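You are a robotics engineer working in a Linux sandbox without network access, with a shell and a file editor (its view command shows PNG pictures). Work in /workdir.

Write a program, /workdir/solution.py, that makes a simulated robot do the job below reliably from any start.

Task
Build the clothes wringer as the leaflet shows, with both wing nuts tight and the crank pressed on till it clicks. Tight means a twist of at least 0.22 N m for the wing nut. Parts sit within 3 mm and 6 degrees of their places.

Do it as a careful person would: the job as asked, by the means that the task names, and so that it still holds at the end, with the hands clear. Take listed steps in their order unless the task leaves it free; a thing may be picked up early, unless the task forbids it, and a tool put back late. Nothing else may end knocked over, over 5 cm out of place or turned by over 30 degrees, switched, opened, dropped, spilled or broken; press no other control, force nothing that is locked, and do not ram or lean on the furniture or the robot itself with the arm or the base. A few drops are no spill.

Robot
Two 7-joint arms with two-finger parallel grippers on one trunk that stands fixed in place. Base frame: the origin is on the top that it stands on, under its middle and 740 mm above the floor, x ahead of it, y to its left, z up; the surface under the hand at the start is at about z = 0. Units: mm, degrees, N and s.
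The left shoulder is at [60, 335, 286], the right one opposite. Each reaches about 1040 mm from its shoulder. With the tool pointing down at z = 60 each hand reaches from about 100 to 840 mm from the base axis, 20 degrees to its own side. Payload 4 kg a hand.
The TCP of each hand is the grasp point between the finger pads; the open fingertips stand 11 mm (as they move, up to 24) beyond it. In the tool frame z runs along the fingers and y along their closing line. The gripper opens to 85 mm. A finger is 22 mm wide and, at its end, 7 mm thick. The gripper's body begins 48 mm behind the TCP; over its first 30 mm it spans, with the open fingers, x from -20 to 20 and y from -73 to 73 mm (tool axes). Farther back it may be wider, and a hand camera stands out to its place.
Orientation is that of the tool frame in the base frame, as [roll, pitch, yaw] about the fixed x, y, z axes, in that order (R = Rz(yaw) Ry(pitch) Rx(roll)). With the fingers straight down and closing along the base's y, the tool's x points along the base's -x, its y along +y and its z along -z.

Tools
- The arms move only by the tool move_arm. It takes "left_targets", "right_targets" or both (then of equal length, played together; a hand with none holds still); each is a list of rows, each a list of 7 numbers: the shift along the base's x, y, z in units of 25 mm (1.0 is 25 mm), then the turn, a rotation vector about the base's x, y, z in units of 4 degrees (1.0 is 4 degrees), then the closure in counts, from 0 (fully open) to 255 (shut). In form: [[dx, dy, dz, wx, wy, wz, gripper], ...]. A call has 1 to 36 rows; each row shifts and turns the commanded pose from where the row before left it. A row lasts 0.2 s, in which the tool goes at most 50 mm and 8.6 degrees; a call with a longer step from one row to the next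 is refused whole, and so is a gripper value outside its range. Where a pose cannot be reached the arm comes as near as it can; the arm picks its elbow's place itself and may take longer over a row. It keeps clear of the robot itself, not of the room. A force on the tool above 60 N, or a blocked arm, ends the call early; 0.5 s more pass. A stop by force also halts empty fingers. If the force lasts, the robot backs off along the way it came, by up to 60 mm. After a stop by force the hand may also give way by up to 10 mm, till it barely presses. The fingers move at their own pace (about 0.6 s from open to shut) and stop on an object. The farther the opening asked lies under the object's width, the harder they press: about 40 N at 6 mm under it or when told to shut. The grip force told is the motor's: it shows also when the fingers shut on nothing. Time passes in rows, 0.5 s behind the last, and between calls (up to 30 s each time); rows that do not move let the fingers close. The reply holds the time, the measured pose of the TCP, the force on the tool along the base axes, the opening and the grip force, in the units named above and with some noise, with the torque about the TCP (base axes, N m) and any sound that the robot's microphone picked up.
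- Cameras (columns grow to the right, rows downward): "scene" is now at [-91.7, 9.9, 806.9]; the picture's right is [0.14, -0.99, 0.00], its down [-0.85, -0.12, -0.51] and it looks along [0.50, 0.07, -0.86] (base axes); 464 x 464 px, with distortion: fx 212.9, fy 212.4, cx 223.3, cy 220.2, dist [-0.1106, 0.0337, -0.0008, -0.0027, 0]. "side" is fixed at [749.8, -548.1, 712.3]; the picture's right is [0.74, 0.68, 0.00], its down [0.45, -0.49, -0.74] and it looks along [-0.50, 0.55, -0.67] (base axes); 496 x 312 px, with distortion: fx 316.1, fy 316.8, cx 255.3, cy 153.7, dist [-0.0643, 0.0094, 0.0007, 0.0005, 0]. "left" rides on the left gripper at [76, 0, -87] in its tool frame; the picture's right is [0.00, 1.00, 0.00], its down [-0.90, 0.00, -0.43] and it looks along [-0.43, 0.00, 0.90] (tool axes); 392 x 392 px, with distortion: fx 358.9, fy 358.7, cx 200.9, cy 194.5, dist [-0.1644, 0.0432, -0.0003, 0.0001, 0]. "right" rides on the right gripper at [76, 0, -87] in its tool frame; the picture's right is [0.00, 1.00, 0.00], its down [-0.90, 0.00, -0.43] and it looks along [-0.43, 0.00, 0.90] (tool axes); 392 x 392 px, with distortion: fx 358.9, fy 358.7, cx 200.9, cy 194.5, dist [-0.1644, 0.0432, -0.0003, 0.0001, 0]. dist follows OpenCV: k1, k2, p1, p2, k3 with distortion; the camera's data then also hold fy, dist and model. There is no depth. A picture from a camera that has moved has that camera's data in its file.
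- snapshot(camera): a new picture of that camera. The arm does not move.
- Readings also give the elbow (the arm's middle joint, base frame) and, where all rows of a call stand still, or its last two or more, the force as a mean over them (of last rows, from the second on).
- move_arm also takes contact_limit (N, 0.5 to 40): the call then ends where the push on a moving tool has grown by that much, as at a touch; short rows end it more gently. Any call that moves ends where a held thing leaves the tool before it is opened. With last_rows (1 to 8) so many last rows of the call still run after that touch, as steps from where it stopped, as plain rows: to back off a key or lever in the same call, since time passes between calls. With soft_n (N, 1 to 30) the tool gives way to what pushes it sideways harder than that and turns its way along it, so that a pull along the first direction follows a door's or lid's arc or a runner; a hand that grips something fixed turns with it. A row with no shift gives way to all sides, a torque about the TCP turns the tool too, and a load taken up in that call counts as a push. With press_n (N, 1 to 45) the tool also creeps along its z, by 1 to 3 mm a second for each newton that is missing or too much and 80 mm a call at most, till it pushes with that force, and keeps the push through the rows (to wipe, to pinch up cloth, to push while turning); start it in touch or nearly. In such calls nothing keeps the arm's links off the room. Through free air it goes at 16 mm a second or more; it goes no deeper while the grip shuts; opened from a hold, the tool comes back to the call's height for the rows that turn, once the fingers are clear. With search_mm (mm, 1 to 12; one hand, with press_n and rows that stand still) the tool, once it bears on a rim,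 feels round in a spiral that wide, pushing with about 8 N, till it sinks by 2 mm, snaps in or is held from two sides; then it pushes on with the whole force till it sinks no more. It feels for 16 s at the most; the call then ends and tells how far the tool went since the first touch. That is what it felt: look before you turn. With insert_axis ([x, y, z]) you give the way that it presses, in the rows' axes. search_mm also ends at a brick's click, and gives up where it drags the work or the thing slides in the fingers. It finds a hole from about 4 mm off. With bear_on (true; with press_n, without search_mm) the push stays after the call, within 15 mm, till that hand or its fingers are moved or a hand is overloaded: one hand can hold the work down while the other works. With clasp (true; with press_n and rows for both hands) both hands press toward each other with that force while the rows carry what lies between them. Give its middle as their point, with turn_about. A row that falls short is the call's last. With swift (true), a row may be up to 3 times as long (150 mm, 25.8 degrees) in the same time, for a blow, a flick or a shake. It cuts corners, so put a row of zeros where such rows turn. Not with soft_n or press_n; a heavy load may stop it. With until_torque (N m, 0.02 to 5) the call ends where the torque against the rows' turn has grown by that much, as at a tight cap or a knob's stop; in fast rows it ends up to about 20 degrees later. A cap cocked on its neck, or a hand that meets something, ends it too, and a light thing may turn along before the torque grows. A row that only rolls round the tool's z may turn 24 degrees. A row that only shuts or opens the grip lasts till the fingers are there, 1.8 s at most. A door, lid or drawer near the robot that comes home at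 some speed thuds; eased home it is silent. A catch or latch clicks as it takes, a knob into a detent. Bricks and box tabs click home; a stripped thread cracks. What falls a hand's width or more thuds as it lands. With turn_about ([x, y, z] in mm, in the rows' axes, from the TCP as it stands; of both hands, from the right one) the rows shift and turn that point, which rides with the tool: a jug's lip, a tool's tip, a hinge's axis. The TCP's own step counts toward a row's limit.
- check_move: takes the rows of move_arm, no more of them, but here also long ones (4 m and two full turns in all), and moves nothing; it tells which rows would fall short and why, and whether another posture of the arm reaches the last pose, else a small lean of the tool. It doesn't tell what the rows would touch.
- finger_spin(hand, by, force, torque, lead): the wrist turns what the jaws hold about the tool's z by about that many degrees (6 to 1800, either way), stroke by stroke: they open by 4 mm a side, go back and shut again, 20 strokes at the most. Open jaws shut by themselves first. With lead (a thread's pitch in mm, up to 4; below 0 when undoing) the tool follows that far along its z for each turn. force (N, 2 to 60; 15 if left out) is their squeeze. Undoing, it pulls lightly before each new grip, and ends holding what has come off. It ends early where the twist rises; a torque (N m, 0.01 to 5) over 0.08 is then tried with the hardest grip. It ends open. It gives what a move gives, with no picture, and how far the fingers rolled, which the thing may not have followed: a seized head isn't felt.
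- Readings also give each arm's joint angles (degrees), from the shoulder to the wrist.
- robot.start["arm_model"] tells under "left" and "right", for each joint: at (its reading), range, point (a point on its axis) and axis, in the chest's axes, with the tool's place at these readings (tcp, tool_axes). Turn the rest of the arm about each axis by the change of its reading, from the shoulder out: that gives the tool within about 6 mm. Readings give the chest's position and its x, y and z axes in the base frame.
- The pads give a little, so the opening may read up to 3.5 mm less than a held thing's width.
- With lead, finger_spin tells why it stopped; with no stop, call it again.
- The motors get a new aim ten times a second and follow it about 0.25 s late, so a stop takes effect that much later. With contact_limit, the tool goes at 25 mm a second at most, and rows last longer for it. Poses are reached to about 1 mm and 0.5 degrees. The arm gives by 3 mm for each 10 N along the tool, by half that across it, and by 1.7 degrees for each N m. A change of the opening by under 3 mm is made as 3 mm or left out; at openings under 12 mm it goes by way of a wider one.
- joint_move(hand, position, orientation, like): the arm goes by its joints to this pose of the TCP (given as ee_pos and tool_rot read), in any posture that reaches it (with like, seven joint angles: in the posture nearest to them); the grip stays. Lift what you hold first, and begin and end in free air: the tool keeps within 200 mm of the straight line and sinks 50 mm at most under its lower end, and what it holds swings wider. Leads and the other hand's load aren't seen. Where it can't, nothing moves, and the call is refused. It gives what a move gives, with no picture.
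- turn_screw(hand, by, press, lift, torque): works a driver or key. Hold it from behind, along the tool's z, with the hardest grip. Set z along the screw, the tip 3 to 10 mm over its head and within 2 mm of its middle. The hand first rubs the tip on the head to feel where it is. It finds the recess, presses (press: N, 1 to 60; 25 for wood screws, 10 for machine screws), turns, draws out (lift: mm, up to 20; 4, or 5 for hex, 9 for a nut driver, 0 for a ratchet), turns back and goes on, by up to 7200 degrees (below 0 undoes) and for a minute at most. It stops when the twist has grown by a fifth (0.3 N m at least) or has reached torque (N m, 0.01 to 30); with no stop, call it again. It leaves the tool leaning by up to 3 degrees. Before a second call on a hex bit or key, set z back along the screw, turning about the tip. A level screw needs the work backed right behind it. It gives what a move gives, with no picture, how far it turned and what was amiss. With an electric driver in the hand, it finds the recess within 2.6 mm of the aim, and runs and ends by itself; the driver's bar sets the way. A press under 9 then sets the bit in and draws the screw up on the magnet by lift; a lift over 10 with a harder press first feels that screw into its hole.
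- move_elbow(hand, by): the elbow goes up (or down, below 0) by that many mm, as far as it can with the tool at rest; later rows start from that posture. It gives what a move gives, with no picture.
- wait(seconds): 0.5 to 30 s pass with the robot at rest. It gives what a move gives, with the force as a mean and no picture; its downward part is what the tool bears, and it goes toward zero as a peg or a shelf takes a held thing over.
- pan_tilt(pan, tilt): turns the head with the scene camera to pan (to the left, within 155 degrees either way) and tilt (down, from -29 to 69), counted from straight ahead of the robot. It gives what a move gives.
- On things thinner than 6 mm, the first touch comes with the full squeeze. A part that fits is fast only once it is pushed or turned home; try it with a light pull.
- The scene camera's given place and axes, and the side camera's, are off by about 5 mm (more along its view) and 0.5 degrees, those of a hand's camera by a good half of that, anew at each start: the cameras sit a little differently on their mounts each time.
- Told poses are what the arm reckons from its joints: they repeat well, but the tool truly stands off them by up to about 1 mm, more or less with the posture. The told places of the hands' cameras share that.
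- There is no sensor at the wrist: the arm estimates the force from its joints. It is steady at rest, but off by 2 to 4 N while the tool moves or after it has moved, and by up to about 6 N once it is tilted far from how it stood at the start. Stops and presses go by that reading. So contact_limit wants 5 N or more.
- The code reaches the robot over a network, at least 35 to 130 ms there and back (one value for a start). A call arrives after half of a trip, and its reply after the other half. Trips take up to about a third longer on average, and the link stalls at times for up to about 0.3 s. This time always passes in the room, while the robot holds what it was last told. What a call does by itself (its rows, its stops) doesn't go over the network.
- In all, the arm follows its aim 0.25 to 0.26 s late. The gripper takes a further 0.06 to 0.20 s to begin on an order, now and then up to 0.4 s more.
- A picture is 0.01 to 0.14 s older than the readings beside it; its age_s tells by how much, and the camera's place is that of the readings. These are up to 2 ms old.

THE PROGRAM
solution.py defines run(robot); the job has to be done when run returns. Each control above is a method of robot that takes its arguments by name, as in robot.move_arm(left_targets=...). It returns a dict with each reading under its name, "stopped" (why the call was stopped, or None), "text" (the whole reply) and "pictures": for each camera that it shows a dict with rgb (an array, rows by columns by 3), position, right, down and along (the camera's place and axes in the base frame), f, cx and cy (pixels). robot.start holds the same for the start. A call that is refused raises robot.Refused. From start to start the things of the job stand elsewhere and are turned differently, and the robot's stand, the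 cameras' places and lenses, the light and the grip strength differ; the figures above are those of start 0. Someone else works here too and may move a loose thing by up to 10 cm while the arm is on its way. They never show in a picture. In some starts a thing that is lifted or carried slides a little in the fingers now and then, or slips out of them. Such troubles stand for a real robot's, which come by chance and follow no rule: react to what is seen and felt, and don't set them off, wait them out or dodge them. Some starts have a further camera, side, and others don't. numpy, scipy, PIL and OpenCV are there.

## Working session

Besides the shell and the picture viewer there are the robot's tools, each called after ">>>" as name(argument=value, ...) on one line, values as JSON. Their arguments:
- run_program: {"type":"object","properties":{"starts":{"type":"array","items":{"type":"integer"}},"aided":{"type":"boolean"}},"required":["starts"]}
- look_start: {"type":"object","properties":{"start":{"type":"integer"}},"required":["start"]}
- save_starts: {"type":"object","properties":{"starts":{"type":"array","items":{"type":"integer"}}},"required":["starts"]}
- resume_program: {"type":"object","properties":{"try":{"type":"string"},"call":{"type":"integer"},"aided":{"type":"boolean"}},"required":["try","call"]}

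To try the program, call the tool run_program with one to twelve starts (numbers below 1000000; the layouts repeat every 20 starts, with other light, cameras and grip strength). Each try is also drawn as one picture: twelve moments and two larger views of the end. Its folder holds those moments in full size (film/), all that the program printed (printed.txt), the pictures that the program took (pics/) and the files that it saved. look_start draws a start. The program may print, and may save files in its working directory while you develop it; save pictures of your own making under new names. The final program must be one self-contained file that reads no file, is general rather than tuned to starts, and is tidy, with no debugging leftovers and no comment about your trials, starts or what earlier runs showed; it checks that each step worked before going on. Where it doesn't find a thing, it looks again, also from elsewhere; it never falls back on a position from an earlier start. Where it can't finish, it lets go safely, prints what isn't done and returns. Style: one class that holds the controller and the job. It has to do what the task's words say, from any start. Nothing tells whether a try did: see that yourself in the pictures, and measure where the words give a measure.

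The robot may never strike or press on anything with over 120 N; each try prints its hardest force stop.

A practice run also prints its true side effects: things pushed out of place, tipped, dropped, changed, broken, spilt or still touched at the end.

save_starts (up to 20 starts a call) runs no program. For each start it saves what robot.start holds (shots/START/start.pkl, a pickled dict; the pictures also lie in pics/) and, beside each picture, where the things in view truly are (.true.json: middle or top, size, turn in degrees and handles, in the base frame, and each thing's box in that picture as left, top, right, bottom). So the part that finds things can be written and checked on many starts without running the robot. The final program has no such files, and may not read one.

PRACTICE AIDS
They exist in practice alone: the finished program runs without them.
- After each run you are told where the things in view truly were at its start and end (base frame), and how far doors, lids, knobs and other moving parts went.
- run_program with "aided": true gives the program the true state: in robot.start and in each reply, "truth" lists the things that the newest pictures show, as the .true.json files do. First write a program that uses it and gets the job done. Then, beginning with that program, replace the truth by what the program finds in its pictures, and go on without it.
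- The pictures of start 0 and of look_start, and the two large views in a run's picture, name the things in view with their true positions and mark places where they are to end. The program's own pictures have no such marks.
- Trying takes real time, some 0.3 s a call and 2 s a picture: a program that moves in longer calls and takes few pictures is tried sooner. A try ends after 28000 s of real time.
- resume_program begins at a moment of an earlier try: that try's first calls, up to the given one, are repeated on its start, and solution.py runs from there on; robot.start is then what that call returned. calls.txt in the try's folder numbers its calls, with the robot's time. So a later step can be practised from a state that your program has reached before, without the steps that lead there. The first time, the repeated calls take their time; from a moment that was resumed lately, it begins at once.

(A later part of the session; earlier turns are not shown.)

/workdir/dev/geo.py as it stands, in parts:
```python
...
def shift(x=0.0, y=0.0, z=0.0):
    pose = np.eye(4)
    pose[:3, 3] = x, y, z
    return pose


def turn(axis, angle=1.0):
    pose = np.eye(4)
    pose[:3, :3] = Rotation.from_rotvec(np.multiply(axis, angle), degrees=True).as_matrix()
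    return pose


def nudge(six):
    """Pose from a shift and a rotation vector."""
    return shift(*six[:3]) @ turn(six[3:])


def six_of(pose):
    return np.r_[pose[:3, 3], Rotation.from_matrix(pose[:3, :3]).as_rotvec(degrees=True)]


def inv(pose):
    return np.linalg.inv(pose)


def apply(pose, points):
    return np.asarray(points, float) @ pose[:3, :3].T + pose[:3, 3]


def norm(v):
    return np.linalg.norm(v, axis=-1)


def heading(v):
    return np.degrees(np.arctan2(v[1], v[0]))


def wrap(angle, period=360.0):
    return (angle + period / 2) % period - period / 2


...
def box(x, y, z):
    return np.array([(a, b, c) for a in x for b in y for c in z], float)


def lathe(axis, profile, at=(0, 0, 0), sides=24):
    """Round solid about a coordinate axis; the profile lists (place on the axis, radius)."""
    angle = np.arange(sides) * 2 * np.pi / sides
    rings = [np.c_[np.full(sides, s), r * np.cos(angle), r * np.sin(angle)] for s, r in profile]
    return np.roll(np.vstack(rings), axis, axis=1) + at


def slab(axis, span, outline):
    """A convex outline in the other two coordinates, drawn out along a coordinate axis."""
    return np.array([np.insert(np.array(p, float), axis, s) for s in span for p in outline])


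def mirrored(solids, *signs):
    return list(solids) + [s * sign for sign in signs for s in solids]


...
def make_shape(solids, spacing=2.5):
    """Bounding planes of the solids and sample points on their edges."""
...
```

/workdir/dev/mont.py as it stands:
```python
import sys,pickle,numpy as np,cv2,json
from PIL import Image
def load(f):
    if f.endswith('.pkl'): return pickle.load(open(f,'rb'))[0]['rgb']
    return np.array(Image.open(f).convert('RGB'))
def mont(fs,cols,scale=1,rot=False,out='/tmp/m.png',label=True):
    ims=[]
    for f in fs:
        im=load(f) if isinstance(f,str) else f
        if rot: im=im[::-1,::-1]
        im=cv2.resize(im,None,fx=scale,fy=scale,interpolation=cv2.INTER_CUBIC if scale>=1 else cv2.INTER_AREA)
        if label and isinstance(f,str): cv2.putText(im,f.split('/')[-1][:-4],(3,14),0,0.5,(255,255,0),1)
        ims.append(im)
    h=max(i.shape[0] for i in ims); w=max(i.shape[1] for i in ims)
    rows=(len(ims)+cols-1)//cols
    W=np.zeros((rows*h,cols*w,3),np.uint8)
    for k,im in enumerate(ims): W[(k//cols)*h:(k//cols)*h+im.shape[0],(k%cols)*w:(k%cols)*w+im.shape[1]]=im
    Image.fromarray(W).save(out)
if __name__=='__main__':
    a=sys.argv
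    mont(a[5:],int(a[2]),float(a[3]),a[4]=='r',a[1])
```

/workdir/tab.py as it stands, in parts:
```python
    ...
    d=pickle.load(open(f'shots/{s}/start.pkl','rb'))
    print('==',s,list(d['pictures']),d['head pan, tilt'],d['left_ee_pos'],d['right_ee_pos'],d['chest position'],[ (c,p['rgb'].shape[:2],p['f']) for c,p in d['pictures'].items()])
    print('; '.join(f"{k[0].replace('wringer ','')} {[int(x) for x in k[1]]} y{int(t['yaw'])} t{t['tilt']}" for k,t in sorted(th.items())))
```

View /tmp/a.png

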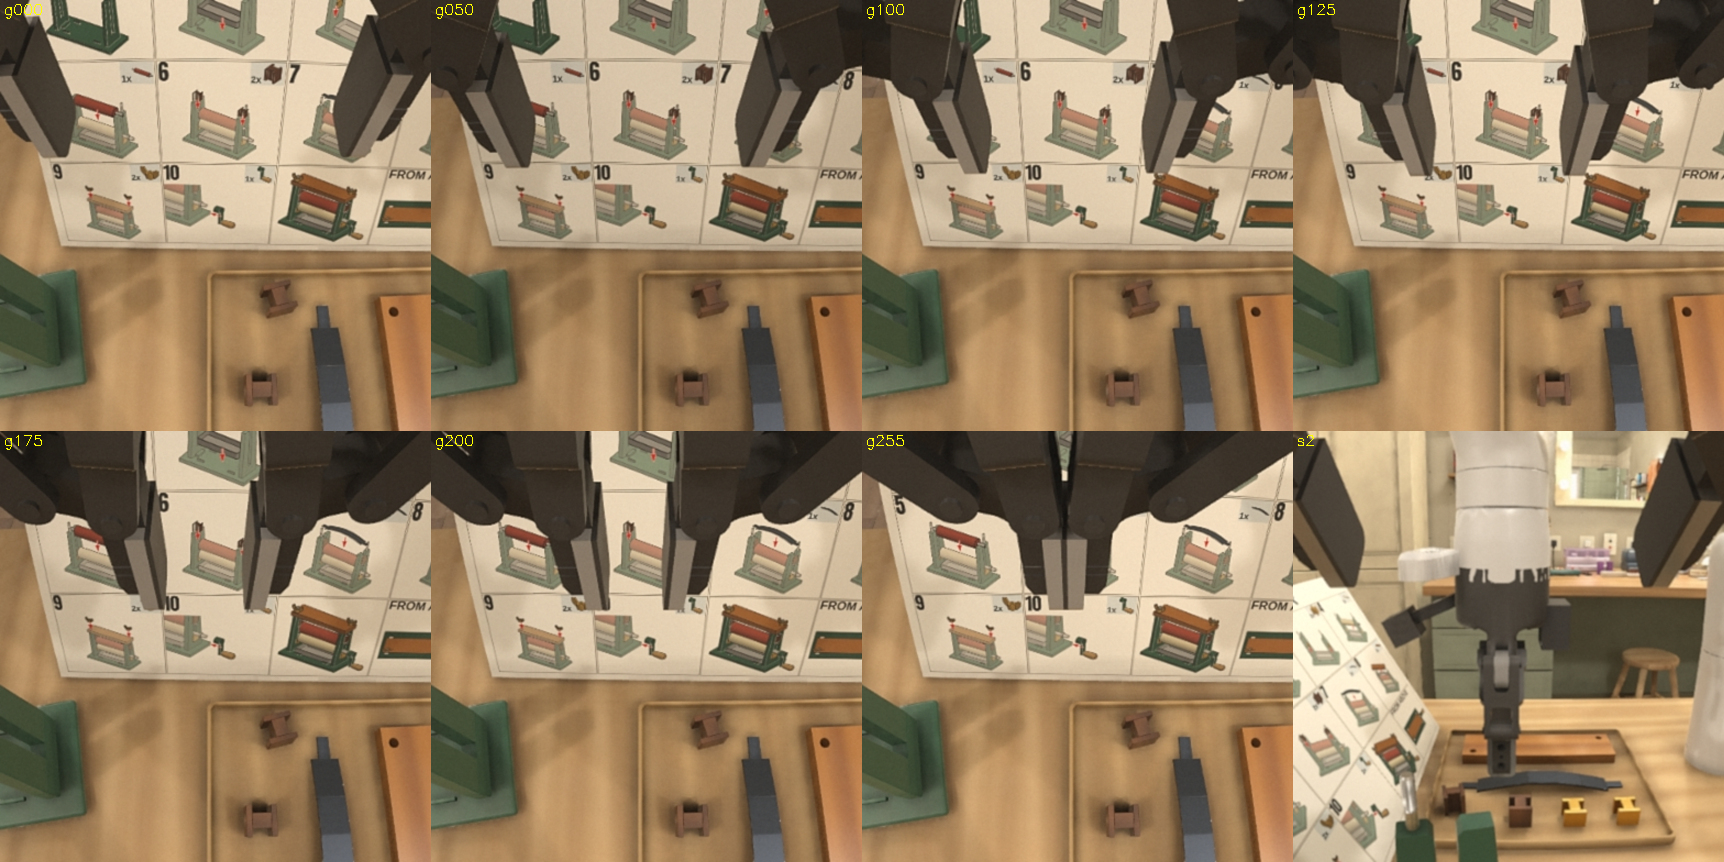

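```bash
cd /workdir; cat > dev/vis.py <<'E'


# ---------------------------------------------------------------- pictures and fitting shapes to them

def make_view(picture, tool, opening=85.0):
    """A hand camera's picture with the pose of the tool and the camera's told place on it."""
    camera = np.eye(4)
    camera[:3] = np.c_[picture["right"], picture["down"], picture["along"], picture["position"]]
    rgb = picture["rgb"].astype(np.float32)
    tone = cv2.GaussianBlur(np.sqrt(rgb + 8), (0, 0), 0.7)
    slopes = [cv2.Scharr(tone, cv2.CV_32F, *order, scale=1 / 32) for order in ((1, 0), (0, 1))]
    return SimpleNamespace(
        rgb=rgb, slopes=slopes, tool=tool, told=inv(tool) @ camera, camera=camera, opening=opening, blockers=[],
        focal=np.array([picture["f"], picture.get("fy", picture["f"])]),
        centre=np.array([picture["cx"], picture["cy"]]), dist=np.array(picture.get("dist", np.zeros(5)), float))


def project(view, points, camera=None):
    """Pixels of base-frame points; points outside the field of view land far outside the picture."""
    local = apply(inv(view.camera if camera is None else camera), points)
    flat = local[..., :2] / np.maximum(local[..., 2:], 1.0)
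    x, y = flat[..., 0], flat[..., 1]
    k1, k2, p1, p2, k3 = view.dist
    r2 = np.minimum(x * x + y * y, 1.2)
    bent = flat * (1 + r2 * (k1 + r2 * (k2 + r2 * k3)))[..., None]
    bent += np.stack([2 * p1 * x * y + p2 * (r2 + 2 * x * x), p1 * (r2 + 2 * y * y) + 2 * p2 * x * y], -1)
    return np.clip(bent * view.focal + view.centre, -3000, 3000)


def at_height(view, pixels, z):
    """Where the rays of these pixels meet the level z."""
    matrix = np.array([[view.focal[0], 0, view.centre[0]], [0, view.focal[1], view.centre[1]], [0, 0, 1]])
    flat = cv2.undistortPoints(np.array(pixels, float).reshape(-1, 1, 2), matrix, view.dist)[:, 0]
    rays = np.c_[flat, np.ones(len(flat))] @ view.camera[:3, :3].T
    return view.camera[:3, 3] + rays * (z - view.camera[2, 3]) / np.minimum(rays[:, 2:], -0.05)


def in_picture(view, pixels, margin=3):
    return np.all((pixels > margin) & (pixels < np.array(view.rgb.shape[1::-1]) - 1 - margin), axis=-1)


def sample(image, pixels):
    pixels = pixels.astype(np.float32)
    return cv2.remap(image, pixels[..., 0], pixels[..., 1], cv2.INTER_LINEAR, borderMode=cv2.BORDER_REPLICATE)


def hidden(shape, pose, points, eye):
    """Which of the base-frame points the shape hides from the eye."""
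    back = inv(pose)
    points, eye = apply(back, points), apply(back, eye)
    result = np.zeros(len(points), bool)
    for planes in shape.planes:
        near = points @ planes[:, :3].T + planes[:, 3] + 0.15
        rise = planes[:, :3] @ eye + planes[:, 3] + 0.15 - near
        cross = -near / np.where(np.abs(rise) < 1e-9, 1e-9, rise)
        result |= np.where(rise < 0, cross, 0).max(1).clip(0) < np.where(rise >= 0, cross, 1).min(1).clip(None, 1)
    return result


def seen_edges(view, shape, pose, others=()):
    """Edge points of the shape that the view shows: own-frame points, their pixels and normals in the picture."""
    eye = view.camera[:3, 3]
    sight = apply(inv(pose), eye) - shape.point
    front_a, front_b = (sight * shape.face_a).sum(1) > 0, (sight * shape.face_b).sum(1) > 0
    index = np.flatnonzero((front_a != front_b) | (front_a & shape.sharp))
    index = index[in_picture(view, project(view, apply(pose, shape.point[index])))]
    for blocker, place in [(shape, pose), *view.blockers, *others]:
        index = index[~hidden(blocker, place, apply(pose, shape.point[index]), eye)]
    points = shape.point[index]
    pixels = project(view, apply(pose, points))
    along = project(view, apply(pose, points + shape.tangent[index])) - pixels
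    keep = norm(along) > 0.25 * view.focal[0] / norm(sight[index])
    return points[keep], pixels[keep], (along[:, ::-1] * [1, -1] / norm(along)[:, None].clip(1e-6))[keep]


def edge_strength(view, pixels, normals):
    """Colour change across the given normals, less the change along the edge."""
    right, down = (sample(slope, pixels) for slope in view.slopes)
    nx, ny = normals[..., :1], normals[..., 1:]
    return (norm(right * nx + down * ny) - 0.7 * norm(down * nx - right * ny)).clip(0)


def nearest_edges(view, pixels, normals, reach):
    """Distance along each normal to the picture's best edge within reach, and a weight for it."""
    steps = np.arange(-reach - 1, reach + 1.01, 0.5)
    strength = edge_strength(view, pixels[:, None] + steps[:, None] * normals[:, None], normals[:, None])
    before, middle, after = strength[:, :-2], strength[:, 1:-1], strength[:, 2:]
    merit = np.where((middle >= before) & (middle > after), middle / (middle + EDGE), 0)
    best = (merit * np.exp(-0.5 * (steps[1:-1] / (0.8 * reach)) ** 2)).argmax(1)
    before, middle, after, merit = (a[np.arange(len(best)), best] for a in (before, middle, after, merit))
    fraction = 0.5 * (before - after) / np.minimum(before - 2 * middle + after, -1e-6)
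    return steps[1:-1][best] + 0.5 * fraction.clip(-1, 1), merit ** 2


def fit(scene, slack, start=None, reaches=(8, 6, 4, 3, 2, 2)):
    """Finds the numbers for which scene(numbers), a list of (view, camera pose, shape, pose, other things),
    lies on the pictures' edges. slack is how far each number may be from zero."""
    slack = np.array(slack, float)
    numbers = np.zeros(len(slack)) if start is None else np.array(start, float)
    for reach in reaches:
        marks = []
        for view, camera, shape, pose, others in scene(numbers):
            view.camera = camera
            points, pixels, normals = seen_edges(view, shape, pose, others)
            offset, weight = nearest_edges(view, pixels, normals, reach) if len(points) else (np.zeros(0),) * 2
            marks.append((points, pixels + offset[:, None] * normals, normals, weight))

        def misses(values):
            return np.concatenate([((project(view, apply(pose, points), camera) - found) * normals).sum(1)
                                   for (view, camera, _, pose, _), (points, found, normals, _)
                                   in zip(scene(values), marks)])

        weight = np.concatenate([mark[3] for mark in marks])
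        miss = misses(numbers)
        slope = np.stack([(misses(numbers + 0.01 * unit) - miss) / 0.01 for unit in np.eye(len(slack))], 1)
        step = np.zeros(len(slack))
        for _ in range(5):
            trust = 0.25 * weight / (1 + ((miss + slope @ step) / (0.3 * reach)) ** 2)
            step = -np.linalg.solve(slope.T @ (slope * trust[:, None]) + np.diag(slack ** -2.0),
                                    slope.T @ (miss * trust) + numbers / slack ** 2)
        numbers = numbers + step
    return numbers


def agreement(view, shape, pose, others=()):
    """Share of the shape's visible edge points that lie on an edge of the picture, and how many there are."""
    _, pixels, normals = seen_edges(view, shape, pose, others)
    if len(pixels) < 8:
        return 0.0, len(pixels)
    offset, weight = nearest_edges(view, pixels, normals, 2)
    return float(np.mean((np.abs(offset) < 1.2) & (weight > 0.15))), len(pixels)


EDGE = 0.12
E
cat > dev/shapes.py <<'E'


# ---------------------------------------------------------------- the parts, each in its own frame

def frame_solids(base=12, top=166, ux=96, ut=7, slot=7, floor=40, wb=36, wt=29, sy=19, sr=4, ch=3, chz=6, sc=1):
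    cheek = slab(0, (ux - ut, ux + ut), [(slot, base), (wb, base), (wt, top), (slot + ch, top), (slot, top - chz)])
    sill = box((ux - ut, ux + ut), (-slot, slot), (base, floor))
    stud = lathe(2, [(top, sr), (202 - sc, sr), (202, sr - sc)], (ux, sy, 0))
    plate = np.vstack([box((-122, 122), (-55, 55), (0, base - 1)), box((-121, 121), (-54, 54), (base,))])
    return [plate] + mirrored([cheek, cheek * [1, -1, 1], sill, stud], [-1, -1, 1])
E
cat > dev/tools.py <<'E'
import sys,pickle,json,glob,os
sys.path.insert(0,'/workdir/dev')
from mont import mont
exec(open('/workdir/dev/geo.py').read()+open('/workdir/dev/vis.py').read()+open('/workdir/dev/shapes.py').read())
np.set_printoptions(precision=2,suppress=True,linewidth=160)
NOMINAL=np.eye(4); NOMINAL[:3,:3]=np.array([[0,1,0],[-np.cos(np.radians(25.5)),0,-np.sin(np.radians(25.5))],[-np.sin(np.radians(25.5)),0,np.cos(np.radians(25.5))]]).T; NOMINAL[:3,3]=[76,0,-87]
def loadv(f):
    p,o=pickle.load(open(f,'rb'))[:2]
    cam=np.eye(4); cam[:3]=np.c_[p['right'],p['down'],p['along'],p['position']]
    v=make_view(p,cam@inv(NOMINAL)); v.name=f; v.truth=o.get('truth'); return v
def draw(view,items,scale=3,crop=None,raw=False,gain=1.0):
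    im=cv2.resize((view.rgb*gain).clip(0,255).astype(np.uint8),None,fx=scale,fy=scale,interpolation=cv2.INTER_CUBIC)
    allp=[]
    for it in items:
        _,px,nn=seen_edges(view,*it)
        allp.append(px)
        if not raw:
            for q in px: cv2.circle(im,tuple(int(round(x)) for x in (q+0.5)*scale-0.5),1,(0,255,255),-1)
    if crop:
        c=(np.vstack(allp).min(0)+np.vstack(allp).max(0))/2*scale if sum(map(len,allp)) else np.array(im.shape[1::-1])/2
        im=cv2.getRectSubPix(im,(crop,crop),tuple(np.round(c)))
    return im[::-1,::-1].copy()
def ortho(view,pose,u,v,res=6,grid=10,gain=1.0):
    U,V=np.meshgrid(np.arange(u[0],u[1],1/res),np.arange(v[1],v[0],-1/res))
    im=sample(view.rgb,project(view,apply(pose,np.stack([U,V,0*U],-1)))); im=(im*gain).clip(0,255).astype(np.uint8)
    for a in range(int(np.ceil(u[0]/grid))*grid,int(u[1]),grid):
        x=int(round((a-u[0])*res)); im[::6,x]=(0,255,255); cv2.putText(im,str(a),(x+2,12),0,0.4,(255,255,255),1)
    for b in range(int(np.ceil(v[0]/grid))*grid+grid*(v[0]%grid==0),int(v[1]),grid):
        y=int(round((v[1]-b)*res)); im[y,::6]=(0,255,255); cv2.putText(im,str(b),(0,y-2),0,0.4,(255,255,255),1)
    return im
def fitdims(fn,dims,free,scene,x0,slack,iters=(4,3,2,2,2),spacing=2.5):
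    """joint fit of shape dimensions and scene numbers; scene(numbers,shape) as for fit"""
    from scipy.spatial import cKDTree
    x=np.array(x0,float); dims=dict(dims); slack=np.array(slack,float)
    for reach in iters:
        sol=fn(**dims); sh=make_shape(sol,spacing); V=np.vstack(sol)
        marks=[]
        for view,cam,s,pose,oth in scene(x,sh):
            view.camera=cam; pts,px,nn=seen_edges(view,s,pose,oth)
            if len(pts)==0: marks.append((pts,px,nn,np.zeros(0),None)); continue
            off,w=nearest_edges(view,px,nn,reach)
            W=None
            if s is sh:
                W=np.zeros((len(pts),len(V))); idx=cKDTree(sh.point).query(pts)[1]
                st=np.cumsum([0]+[len(a) for a in sol])
                for k,(p,t) in enumerate(zip(pts,sh.tangent[idx])):
                    d=V-p; al=d@t; on=norm(d-al[:,None]*t)<1e-4
                    for a,b in zip(st[:-1],st[1:]):
                        ii=np.arange(a,b)[on[a:b]]
                        if len(ii)>=2 and al[ii].min()<0<al[ii].max():
                            i0=ii[al[ii].argmin()]; i1=ii[al[ii].argmax()]; f=-al[i0]/(al[i1]-al[i0]); W[k,i0]=1-f; W[k,i1]=f; break
                w=w*(W.sum(1)>0.5)
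            marks.append((pts,px+off[:,None]*nn,nn,w,W))
        def res(z):
            d=dict(dims); d.update({k:dims[k]+z[len(x)+i] for i,k in enumerate(free)})
            dV=np.vstack(fn(**d))-V
            return np.concatenate([((project(view,apply(pose,pts+(W@dV if W is not None else 0)),cam)-f)*nn).sum(1) for (view,cam,_,pose,_),(pts,f,nn,w,W) in zip(scene(z[:len(x)],sh),marks)])
        z=np.r_[x,np.zeros(len(free))]; sl=np.r_[slack,np.full(len(free),2.0)]
        w=np.concatenate([m[3] for m in marks]); r=res(z); J=np.stack([(res(z+0.01*u)-r)/0.01 for u in np.eye(len(z))],1); st=np.zeros(len(z))
        for _ in range(8):
            t=0.25*w/(1+((r+J@st)/(0.3*reach))**2); H=J.T@(J*t[:,None])+np.diag(sl**-2.); st=-np.linalg.solve(H,J.T@(r*t)+z/sl**2)
        z=z+st; x=z[:len(x)]; dims.update({k:dims[k]+z[len(x)+i] for i,k in enumerate(free)})
    sd=np.sqrt(np.diag(np.linalg.inv(H)))
    print('x',x,'med res',np.median(np.abs((r+J@st)[w>0.2])).round(3)); print({k:(round(float(dims[k]),2),round(float(sd[len(x)+i]),2)) for i,k in enumerate(free)})
    return x,dims
def defaults(fn):
    import inspect
    return {k:p.default for k,p in inspect.signature(fn).parameters.items()}
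E
cat > /tmp/t.py <<'E'
exec(open('/workdir/dev/tools.py').read())
V=[loadv(f'/workdir/runs/004_start0/d{i}.pkl') for i in range(8)]
F0=shift(385,101,0)@turn(Z,-4)
fing=make_shape(mirrored([box((-12,12),(42,75),(-60,12))],[1,-1,1]))
for v in V: v.blockers=[(fing,v.tool)]
def scene(x,sh): return [(v,v.tool@v.told@nudge(x[3:9]),sh,F0@nudge([x[0],x[1],0,0,0,x[2]]),()) for v in V]
sl=[1,1,.5,3,3,3,.3,.3,.3]
sh=make_shape(frame_solids())
x=fit(lambda x:scene(x,sh),sl,reaches=(12,10,8,6,4)); print(x)
d=defaults(frame_solids)
x,d=fitdims(frame_solids,d,list(d),scene,x,sl,iters=(6,5,4,3,3,2,2))
sh=make_shape(frame_solids(**d))
mont([draw(v,[(s,p)],2,gain=1.4) for v,c,s,p,o in [scene(x,sh)[i] for i in (1,3,4,5,6,7)]],3,0.8,out='/tmp/a.png')
pickle.dump(x,open('/tmp/x0.pkl','wb'))
E
time python3 /tmp/t.py
```

```text
[-0.12  0.91  0.08  1.71  0.77 -0.68 -0.15  0.04 -0.18]
x [-0.07  1.24  0.15  3.    0.94  0.7  -0.19 -0.12 -0.19] med res 0.436
{'base': (13.14, 0.3), 'top': (165.09, 0.27), 'ux': (94.93, 0.07), 'ut': (6.7, 0.07), 'slot': (6.81, 0.09), 'floor': (43.58, 0.77), 'wb': (36.99, 0.23), 'wt': (27.87, 0.14), 'sy': (18.15, 0.12), 'sr': (3.04, 0.09), 'ch': (2.7, 0.24), 'chz': (5.03, 1.34), 'sc': (0.07, 0.14)}
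real	0m6.125s
user	0m6.447s
sys	0m0.340s
```

View /tmp/a.png

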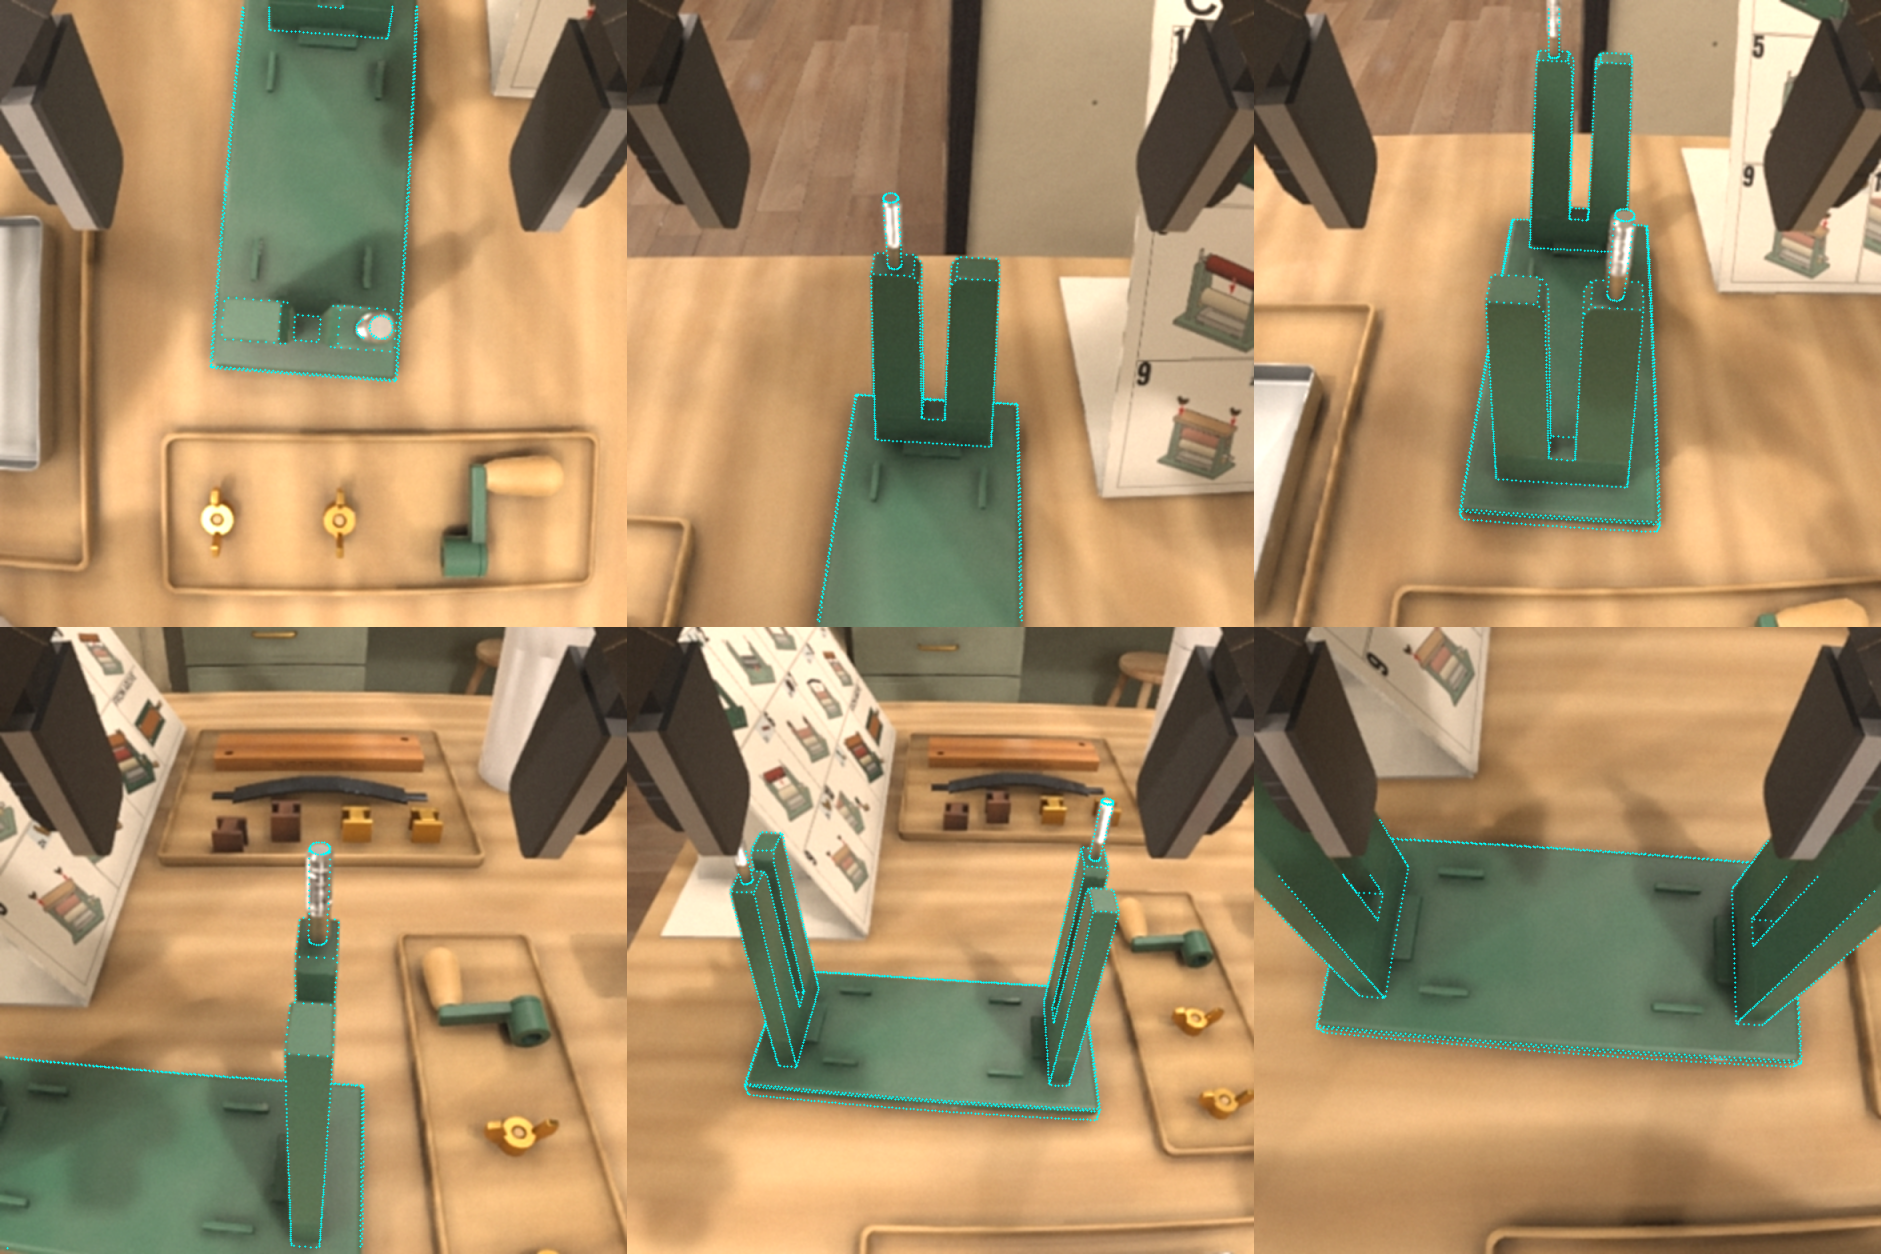

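```bash
cd /workdir; cat > dev/ctl0.py <<'E'


SIDE = {"left": 1, "right": -1}
DOWN = np.diag([-1.0, 1.0, -1.0, 1.0])


def lean_of(pose):
    """Rotation vector (degrees) that leans a tool from pointing straight down to this pose."""
    axis = np.cross(-Z, pose[:3, 2])
    return axis / max(norm(axis), 1e-9) * np.degrees(np.arctan2(norm(axis), -pose[2, 2]))


def yaw_of(pose):
    return heading((turn(-lean_of(pose)) @ pose @ DOWN)[:3, 0])


def tool_at(point, yaw, lean=(0, 0, 0)):
    return shift(*point) @ turn(lean) @ turn(Z, yaw) @ DOWN


class Wringer:
    def __init__(self, robot):
        self.robot = robot
        self.state = robot.start
        self.aim = {hand: self.tool(hand) for hand in SIDE}
        self.closure = {hand: 0 for hand in SIDE}
        self.told = {hand: make_view(robot.start["pictures"][hand], self.tool(hand)).told for hand in SIDE}
        self.n=0

    def tool(self, hand):
        pose = shift(*self.state[hand + "_ee_pos"])
        pose[:3, :3] = Rotation.from_euler("xyz", self.state[hand + "_tool_rot"], degrees=True).as_matrix()
        return pose

    def easy_yaw(self, hand, point):
        return heading(point[:2] - [60, 335 * SIDE[hand]]) + 160 * SIDE[hand]

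    def route(self, hand, start, goal, step):
        joints = self.state[hand + "_joint angles"]
        easy = self.easy_yaw(hand, start[:3, 3])
        guess = easy - SIDE[hand] * joints[6]
        first = guess + wrap(yaw_of(start) - guess)
        easy = self.easy_yaw(hand, goal[:3, 3])
        last = easy + wrap(yaw_of(goal) - easy)
        a, b = np.r_[start[:3, 3], first, lean_of(start)], np.r_[goal[:3, 3], last, lean_of(goal)]
        count = int(np.ceil(max(norm((b - a)[:3]) / step, (abs(last - first) + norm((b - a)[4:])) / 8, 1)))
        return [tool_at(v[:3], v[3], v[4:]) for v in np.linspace(a, b, count + 1)[1:]]

    def follow(self, hand, poses, **options):
        for begin in range(0, len(poses), 36):
            rows = []
            for pose in poses[begin:begin + 36]:
                rows.append([*((pose - self.aim[hand])[:3, 3] / 25), *(six_of(pose @ inv(self.aim[hand]))[3:] / 4), self.closure[hand]])
                self.aim[hand] = pose
            self.state = self.robot.move_arm(**{hand + "_targets": np.array(rows).tolist()}, **options)
            e=six_of(inv(self.aim[hand])@self.tool(hand))
            print(hand,np.round(self.aim[hand][:3,3]),round(yaw_of(self.aim[hand])),'err',e.round(1),self.state[hand+'_joint angles'],self.state[hand+'_contact_force'],self.state['stopped'])
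            if self.state["stopped"]:
                self.aim[hand] = self.tool(hand)
                return False
        return True

    def move(self, hand, goal, step=40, **options):
        return self.follow(hand, self.route(hand, self.aim[hand], goal, step)+[goal], **options)

    def snap(self, hand, tag):
        import pickle
        o=self.robot.snapshot(camera=hand)
        pickle.dump((o['pictures'][hand],dict(self.state,pictures=None,truth=o.get('truth'),hand=hand)),open(tag+'.pkl','wb'))
        return o
E
cat dev/geo.py dev/vis.py dev/ctl0.py > solution.py; cat >> solution.py <<'E'
def run(robot):
    w=Wringer(robot)
    T={}
    def note(tr):
        for t in tr: T[(t['name'],tuple(np.round(np.array(t['centre'])/1)))]=t
    note(robot.start['truth'])
    def get(n): return [t for k,t in T.items() if k[0]==n]
    def eye(h,cam,yaw,tilt):
        t=tool_at([0,0,0],yaw)@turn(Y,tilt)
        return shift(*(np.array(cam)-(t@w.told[h])[:3,3]))@t
    park={h:tool_at([330,470*s,340],90*s) for h,s in SIDE.items()}
    for h in SIDE: w.move(h,shift(0,0,340-w.aim[h][2,3])@w.aim[h]); w.move(h,park[h])
    for h,s in SIDE.items():
        for i,y in enumerate([400,120]):
            w.move(h,eye(h,[330,y*s,440],90*s,25)); note(w.snap(h,f'{h}_s{i}')['truth'])
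        c=np.array(get('wringer frame')[0]['centre'],float)
        for i,yaw in enumerate([0,90,180,270]):
            yaw=yaw*s; d=turn(Z,yaw)[:3,0]
            w.move(h,tool_at(np.r_[c[:2]-d[:2]*45,300],yaw)); w.snap(h,f'{h}_c{i}')
        for n in (['drip pan','crank roller','top roller','wing nut'] if h=='left' else ['wringer crank','bearing block','pressure block','leaf spring','top bar']):
            for j,t in enumerate(get(n)):
                c=np.array(t['centre'],float); big=max(t['size'])>100
                yaw=180*s if big else 90*s
                if not big and c[0]>380: yaw=-45
                up=lambda z:shift(0,0,z-w.aim[h][2,3])@w.aim[h]
                if norm(w.aim[h][:2,3]-c[:2])>100 or not big: w.move(h,up(260)); w.move(h,tool_at([c[0],c[1],260],yaw))
                w.move(h,eye(h,[c[0]+20,c[1],300],yaw,15) if big else tool_at([c[0],c[1],125],yaw))
                w.snap(h,f"{h}_{n.replace(' ','-')}{j}")
        w.move(h,shift(0,0,300-w.aim[h][2,3])@w.aim[h]); w.move(h,park[h])
    import json; json.dump(list(T.values()),open('truth.json','w'))
E
```

```text
(no output)
```

>>> run_program(starts=[3,16], aided=true)

```text
start 3: the program ran to its end; ended at 118 s after 76 calls; force stops 0; side effects: none; picture: runs/006_start3/film.png
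truly, at the start (base frame, mm): wringer frame middle [343.0, 42.0, 101.0], turned -97.0 degrees; drip pan middle [280.0, 293.0, 15.0], turned 0.0 degrees; bearing block middle [187.0, -205.0, 15.0], turned -90.0 degrees; pressure block middle [317.0, -191.0, 18.0], turned -95.0 degrees; bearing block middle [249.0, -205.0, 15.0], turned -90.0 degrees; pressure block middle [373.0, -205.0, 18.0], turned -90.0 degrees; crank roller middle [280.0, 441.0, 24.0], turned -90.0 degrees; top roller middle [265.0, 371.0, 24.0], turned -90.0 degrees; leaf spring middle [280.0, -269.0, 13.0], turned 0.0 degrees; top bar middle [280.0, -351.0, 12.0], turned 0.0 degrees; wing nut middle [197.0, 155.0, 16.0], turned -3.0 degrees; wing nut middle [156.0, 70.0, 13.0], turned 175.0 degrees; wringer crank middle [188.0, -14.0, 17.0], turned -4.0 degrees; wringer leaflet middle [535.0, -220.0, 133.0], turned -90.0 degrees; roller tray middle [280.0, 365.0, 7.0], turned -90.0 degrees; wringer tray middle [280.0, -285.0, 7.0], turned -90.0 degrees
truly, at the end (base frame, mm): wringer frame middle [343.0, 42.0, 101.0], turned -97.0 degrees; drip pan middle [280.0, 293.0, 15.0], turned 0.0 degrees; bearing block middle [187.0, -205.0, 15.0], turned -90.0 degrees; pressure block middle [317.0, -191.0, 18.0], turned -95.0 degrees; bearing block middle [249.0, -205.0, 15.0], turned -90.0 degrees; pressure block middle [373.0, -205.0, 18.0], turned -90.0 degrees; crank roller middle [280.0, 441.0, 24.0], turned -90.0 degrees; top roller middle [265.0, 371.0, 24.0], turned -90.0 degrees; leaf spring middle [280.0, -269.0, 13.0], turned 0.0 degrees; top bar middle [280.0, -351.0, 12.0], turned 0.0 degrees; wing nut middle [197.0, 155.0, 16.0], turned -3.0 degrees; wing nut middle [156.0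, 70.0, 13.0], turned 175.0 degrees; wringer crank middle [188.0, -14.0, 17.0], turned -4.0 degrees; roller tray middle [280.0, 365.0, 7.0], turned -90.0 degrees; wringer tray middle [280.0, -285.0, 7.0], turned -90.0 degrees; wringer leaflet middle [535.0, -220.0, 133.0], turned -90.0 degrees
 39.2, 8.8] [0.3, -1.5, -1.1] None
right [188. -14. 260.] -90 err [-1.1  1.6  0.4 -0.2  0.  -0.2] [45.0, 9.1, -26.0, 106.9, 4.6, 64.9, 17.6] [-0.7, -1.6, -2.0] None
right [ 187. -205.  260.] -90 err [-1.1  0.7  0.3 -0.2  0.1 -0.1] [33.5, -15.6, -7.4, 128.2, -2.1, 67.0, 50.3] [0.2, 0.8, -0.9] None
right [ 187. -205.  125.] -90 err [ 0.5  2.  -1.2  0.3 -0.4 -0.2] [-67.1, -21.9, -87.7, 144.8, -33.7, 41.7, 96.4] [0.2, -0.7, 0.5] None
right [ 187. -205.  260.] -90 err [-1.2  1.1  0.2  0.  -0.  -0.2] [-35.9, -29.6, -45.2, 127.2, -21.2, 75.7, 90.4] [-0.8, 0.2, -1.7] None
right [ 249. -205.  260.] -90 err [-0.2  1.3  0.   0.2 -0.  -0.2] [-46.7, -18.4, -58.8, 121.5, -16.8, 69.3, 85.6] [-1.3, -1.0, -2.1] None
right [ 249. -205.  125.] -90 err [-0.6  1.1  0.5  0.1 -0.  -0.2] [-92.1, -21.2, -105.6, 138.4, -32.6, 40.4, 101.6] [-0.1, -0.7, 0.4] None
right [ 249. -205.  260.] -90 err [-0.8  1.2 -0.3 -0.   0.  -0.3] [-47.5, -19.0, -58.8, 121.6, -17.4, 69.5, 86.7] [0.6, -2.0, -2.5] None
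right [ 317. -191.  260.] -90 err [-0.9  0.7  0.   0.1 -0.  -0.2] [-81.3, -12.7, -93.9, 113.0, -13.8, 66.8, 83.1] [-0.3, -1.1, 0.0] None
right [ 317. -191.  125.] -90 err [-1.4  1.2  0.3  0.1 -0.  -0.2] [-107.1, -27.1, -115.3, 128.1, -35.3, 45.4, 105.9] [0.7, -1.4, -0.6] None
right [ 317. -191.  260.] -90 err [-0.8  1.1  0.9  0.   0.1 -0.2] [-81.7, -12.3, -94.7, 113.1, -13.5, 66.5, 82.7] [2.5, 0.4, -2.6] None
right [ 373. -205.  260.] -90 err [-0.9  1.7  0.2  0.1 -0.  -0.3] [-102.7, -20.6, -102.5, 106.4, -21.4, 70.4, 97.1] [0.2, -1.2, -1.4] None
right [ 373. -205.  125.] -90 err [-1.   1.1  0.6 -0.  -0.1 -0.3] [-116.8, -32.6, -116.7, 120.6, -38.6, 50.4, 113.2] [1.9, -3.0, 0.3] None
right [ 373. -205.  260.] -90 err [-0.6  1.  -0.1 -0.   0.  -0.2] [-102.4, -20.5, -102.4, 106.5, -21.3, 70.2, 96.9] [0.0, -1.3, -1.4] None
right [ 280. -269.  260.] -180 err [ 0.7 -0.2 -0.2  0.2 -0.  -0.2] [-86.3, -35.8, -58.5, 121.4, -30.6, 80.8, 39.0] [1.4, -1.7, 0.0] None
right [ 250. -269.  196.] -180 err [ 0.3  0.3  0.2 -0.   0.  -0.3] [-71.2, -43.4, -42.8, 143.9, -41.3, 63.2, 51.3] [1.1, -1.5, -1.7] None
right [ 250. -351.  196.] -180 err [ 1.4  0.2 -0.6 -0.  -0.1 -0.3] [-99.5, -38.3, -39.4, 144.9, -40.9, 65.7, 82.9] [-0.3, 0.7, -0.6] None
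right [ 250. -351.  300.] -180 err [ 0.8  0.6  0.5  0.1 -0.  -0.2] [-95.3, -41.3, -26.9, 128.0, -31.8, 86.2, 75.1] [-1.0, -1.1, -1.9] None
right [ 330. -470.  340.] -90 err [ 0.1  0.3 -0.2  0.1  0.2 -0.1] [-79.9, 1.2, -52.5, 99.7, 0.9, 79.8, 117.3] [0.1, -0.5, -1.6] None

start 16: the program ran to its end; ended at 114 s after 74 calls; force stops 0; side effects: none; picture: runs/006_start16/film.png
truly, at the start (base frame, mm): wringer frame middle [361.0, -64.0, 101.0], turned -94.0 degrees; drip pan middle [330.0, 193.0, 15.0], turned 0.0 degrees; bearing block middle [237.0, -305.0, 15.0], turned -90.0 degrees; pressure block middle [361.0, -305.0, 18.0], turned -90.0 degrees; bearing block middle [299.0, -305.0, 15.0], turned -90.0 degrees; pressure block middle [405.0, -320.0, 18.0], turned 51.0 degrees; crank roller middle [330.0, 341.0, 24.0], turned -90.0 degrees; top roller middle [315.0, 271.0, 24.0], turned -90.0 degrees; leaf spring middle [330.0, -369.0, 13.0], turned 0.0 degrees; top bar middle [330.0, -451.0, 12.0], turned 0.0 degrees; wing nut middle [227.0, 60.0, 16.0], turned 0.0 degrees; wing nut middle [165.0, -6.0, 9.0], turned 51.0 degrees; wringer crank middle [228.0, -109.0, 17.0], turned 0.0 degrees; wringer leaflet middle [585.0, -320.0, 133.0], turned -90.0 degrees; wringer tray middle [330.0, -385.0, 7.0], turned -90.0 degrees; crank tray middle [227.0, -40.0, 8.0], turned -90.0 degrees
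truly, at the end (base frame, mm): wringer frame middle [361.0, -64.0, 101.0], turned -94.0 degrees; drip pan middle [330.0, 193.0, 15.0], turned 0.0 degrees; bearing block middle [237.0, -305.0, 15.0], turned -90.0 degrees; pressure block middle [361.0, -305.0, 18.0], turned -90.0 degrees; bearing block middle [299.0, -305.0, 15.0], turned -90.0 degrees; pressure block middle [405.0, -320.0, 18.0], turned 51.0 degrees; crank roller middle [330.0, 341.0, 24.0], turned -90.0 degrees; top roller middle [315.0, 271.0, 24.0], turned -90.0 degrees; leaf spring middle [330.0, -369.0, 13.0], turned 0.0 degrees; top bar middle [330.0, -451.0, 12.0], turned 0.0 degrees; wing nut middle [227.0, 60.0, 16.0], turned 0.0 degrees; wing nut middle [165.0, -6.0, 9.0], turned 51.0 degrees; wringer crank middle [228.0, -109.0, 17.0], turned 0.0 degrees; wringer tray middle [330.0, -385.0, 7.0], turned -90.0 degrees; wringer leaflet middle [585.0, -320.0, 133.0], turned -90.0 degrees; roller tray middle [330.0, 265.0, 7.0], turned -90.0 degrees
0.   0.3 -0.3  0. ] [90.8, 51.5, 109.2, 104.1, -48.3, 95.5, -67.8] [1.1, -1.8, 1.5] None
right [ 228. -109.  260.] -90 err [-0.8  0.8  0.3 -0.1 -0.4 -0. ] [150.4, 9.8, 110.4, 118.1, -9.7, 65.8, 54.2] [2.1, -1.4, 0.5] None
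right [ 228. -109.  125.] -90 err [-0.8  0.9  0.3  0.  -0.  -0.4] [101.6, 21.5, 63.2, 133.4, -30.2, 40.6, 74.1] [-0.7, -1.1, 0.5] None
right [ 228. -109.  260.] -90 err [-0.9  1.3  0.7  0.  -0.  -0.3] [128.7, -7.4, 71.2, 118.2, 7.7, 64.4, 29.3] [1.3, -1.0, -1.4] None
right [ 237. -305.  260.] -90 err [-1.   0.9 -0.1  0.   0.1 -0.3] [101.2, -40.9, 46.5, 129.2, 28.6, 82.6, 23.6] [0.4, -0.4, 0.4] None
right [ 237. -305.  125.] -90 err [-0.5  1.1 -8.3 -0.  -0.1 -0.4] [-21.7, 2.3, -29.7, 145.0, 2.2, 33.0, 80.5] [0.4, -0.7, 0.6] None
right [ 237. -305.  260.] -90 err [-0.9  1.6 -8.7 -0.1  0.  -0.4] [-22.7, -16.7, -20.8, 126.2, -6.3, 69.6, 95.2] [0.1, -0.4, -1.1] None
right [ 299. -305.  260.] -90 err [-0.4  1.9 -8.3  0.  -0.  -0.4] [-22.0, -6.2, -24.3, 119.2, -2.8, 66.5, 89.3] [-0.1, -0.6, 0.0] None
right [ 299. -305.  125.] -90 err [-0.9  1.1 -7.5  0.1 -0.  -0.3] [-17.0, 10.3, -25.3, 136.2, 7.8, 34.7, 75.9] [-0.4, -0.6, 1.9] None
right [ 299. -305.  260.] -90 err [-0.7  1.  -9.2 -0.1  0.  -0.3] [-21.4, -6.5, -23.6, 119.4, -2.8, 66.5, 89.4] [0.3, -0.4, 0.7] None
right [ 361. -305.  260.] -90 err [-0.4  1.7 -7.8  0.1 -0.  -0.4] [-19.5, 3.4, -25.0, 111.1, 1.5, 65.9, 84.2] [-2.2, -1.1, 0.3] None
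right [ 361. -305.  125.] -90 err [-0.5  1.1 -8.2 -0.   0.  -0.3] [-16.9, 17.5, -26.1, 126.3, 12.3, 38.6, 72.5] [0.3, -0.2, 1.3] None
right [ 361. -305.  260.] -90 err [-0.2  0.8 -8.4 -0.1  0.  -0.3] [-22.8, 3.3, -28.4, 111.2, 1.7, 65.9, 84.0] [-1.3, 0.4, 1.7] None
right [ 405. -320.  260.] -45 err [-1.1  0.6 -8.7  0.2 -0.  -0.1] [-25.1, 10.0, -31.1, 104.5, 5.8, 67.1, 127.2] [0.1, -1.1, 1.3] None
right [ 405. -320.  125.] -45 err [-1.6  0.5 -7.9  0.2 -0.   0. ] [-19.5, 22.6, -27.2, 118.9, 15.5, 42.0, 117.5] [-0.3, -1.4, 1.3] None
right [ 298. -369.  196.] -180 err [ 3.2  1.8 -7.5  0.2  0.1  0.2] [-25.4, -11.1, -8.1, 139.6, -10.3, 37.4, 24.5] [1.0, 0.0, 0.4] None
right [ 298. -451.  196.] -180 err [ 3.   1.7 -7.1  0.3  0.1  0.1] [-29.3, -5.6, 8.3, 135.6, -13.8, 38.8, 47.6] [0.7, 0.1, 1.2] None
right [ 298. -451.  300.] -180 err [ 3.5  0.7 -7.5 -0.  -0.1  0. ] [-32.2, -14.0, 4.0, 120.1, -8.8, 62.1, 39.6] [0.5, -1.1, -1.2] None
right [ 330. -470.  340.] -90 err [-1.5  1.9 -8.7  0.1 -0.2 -0.1] [-19.1, -0.8, 8.3, 99.6, 0.3, 81.2, 117.5] [-0.6, -0.2, -0.3] None
```

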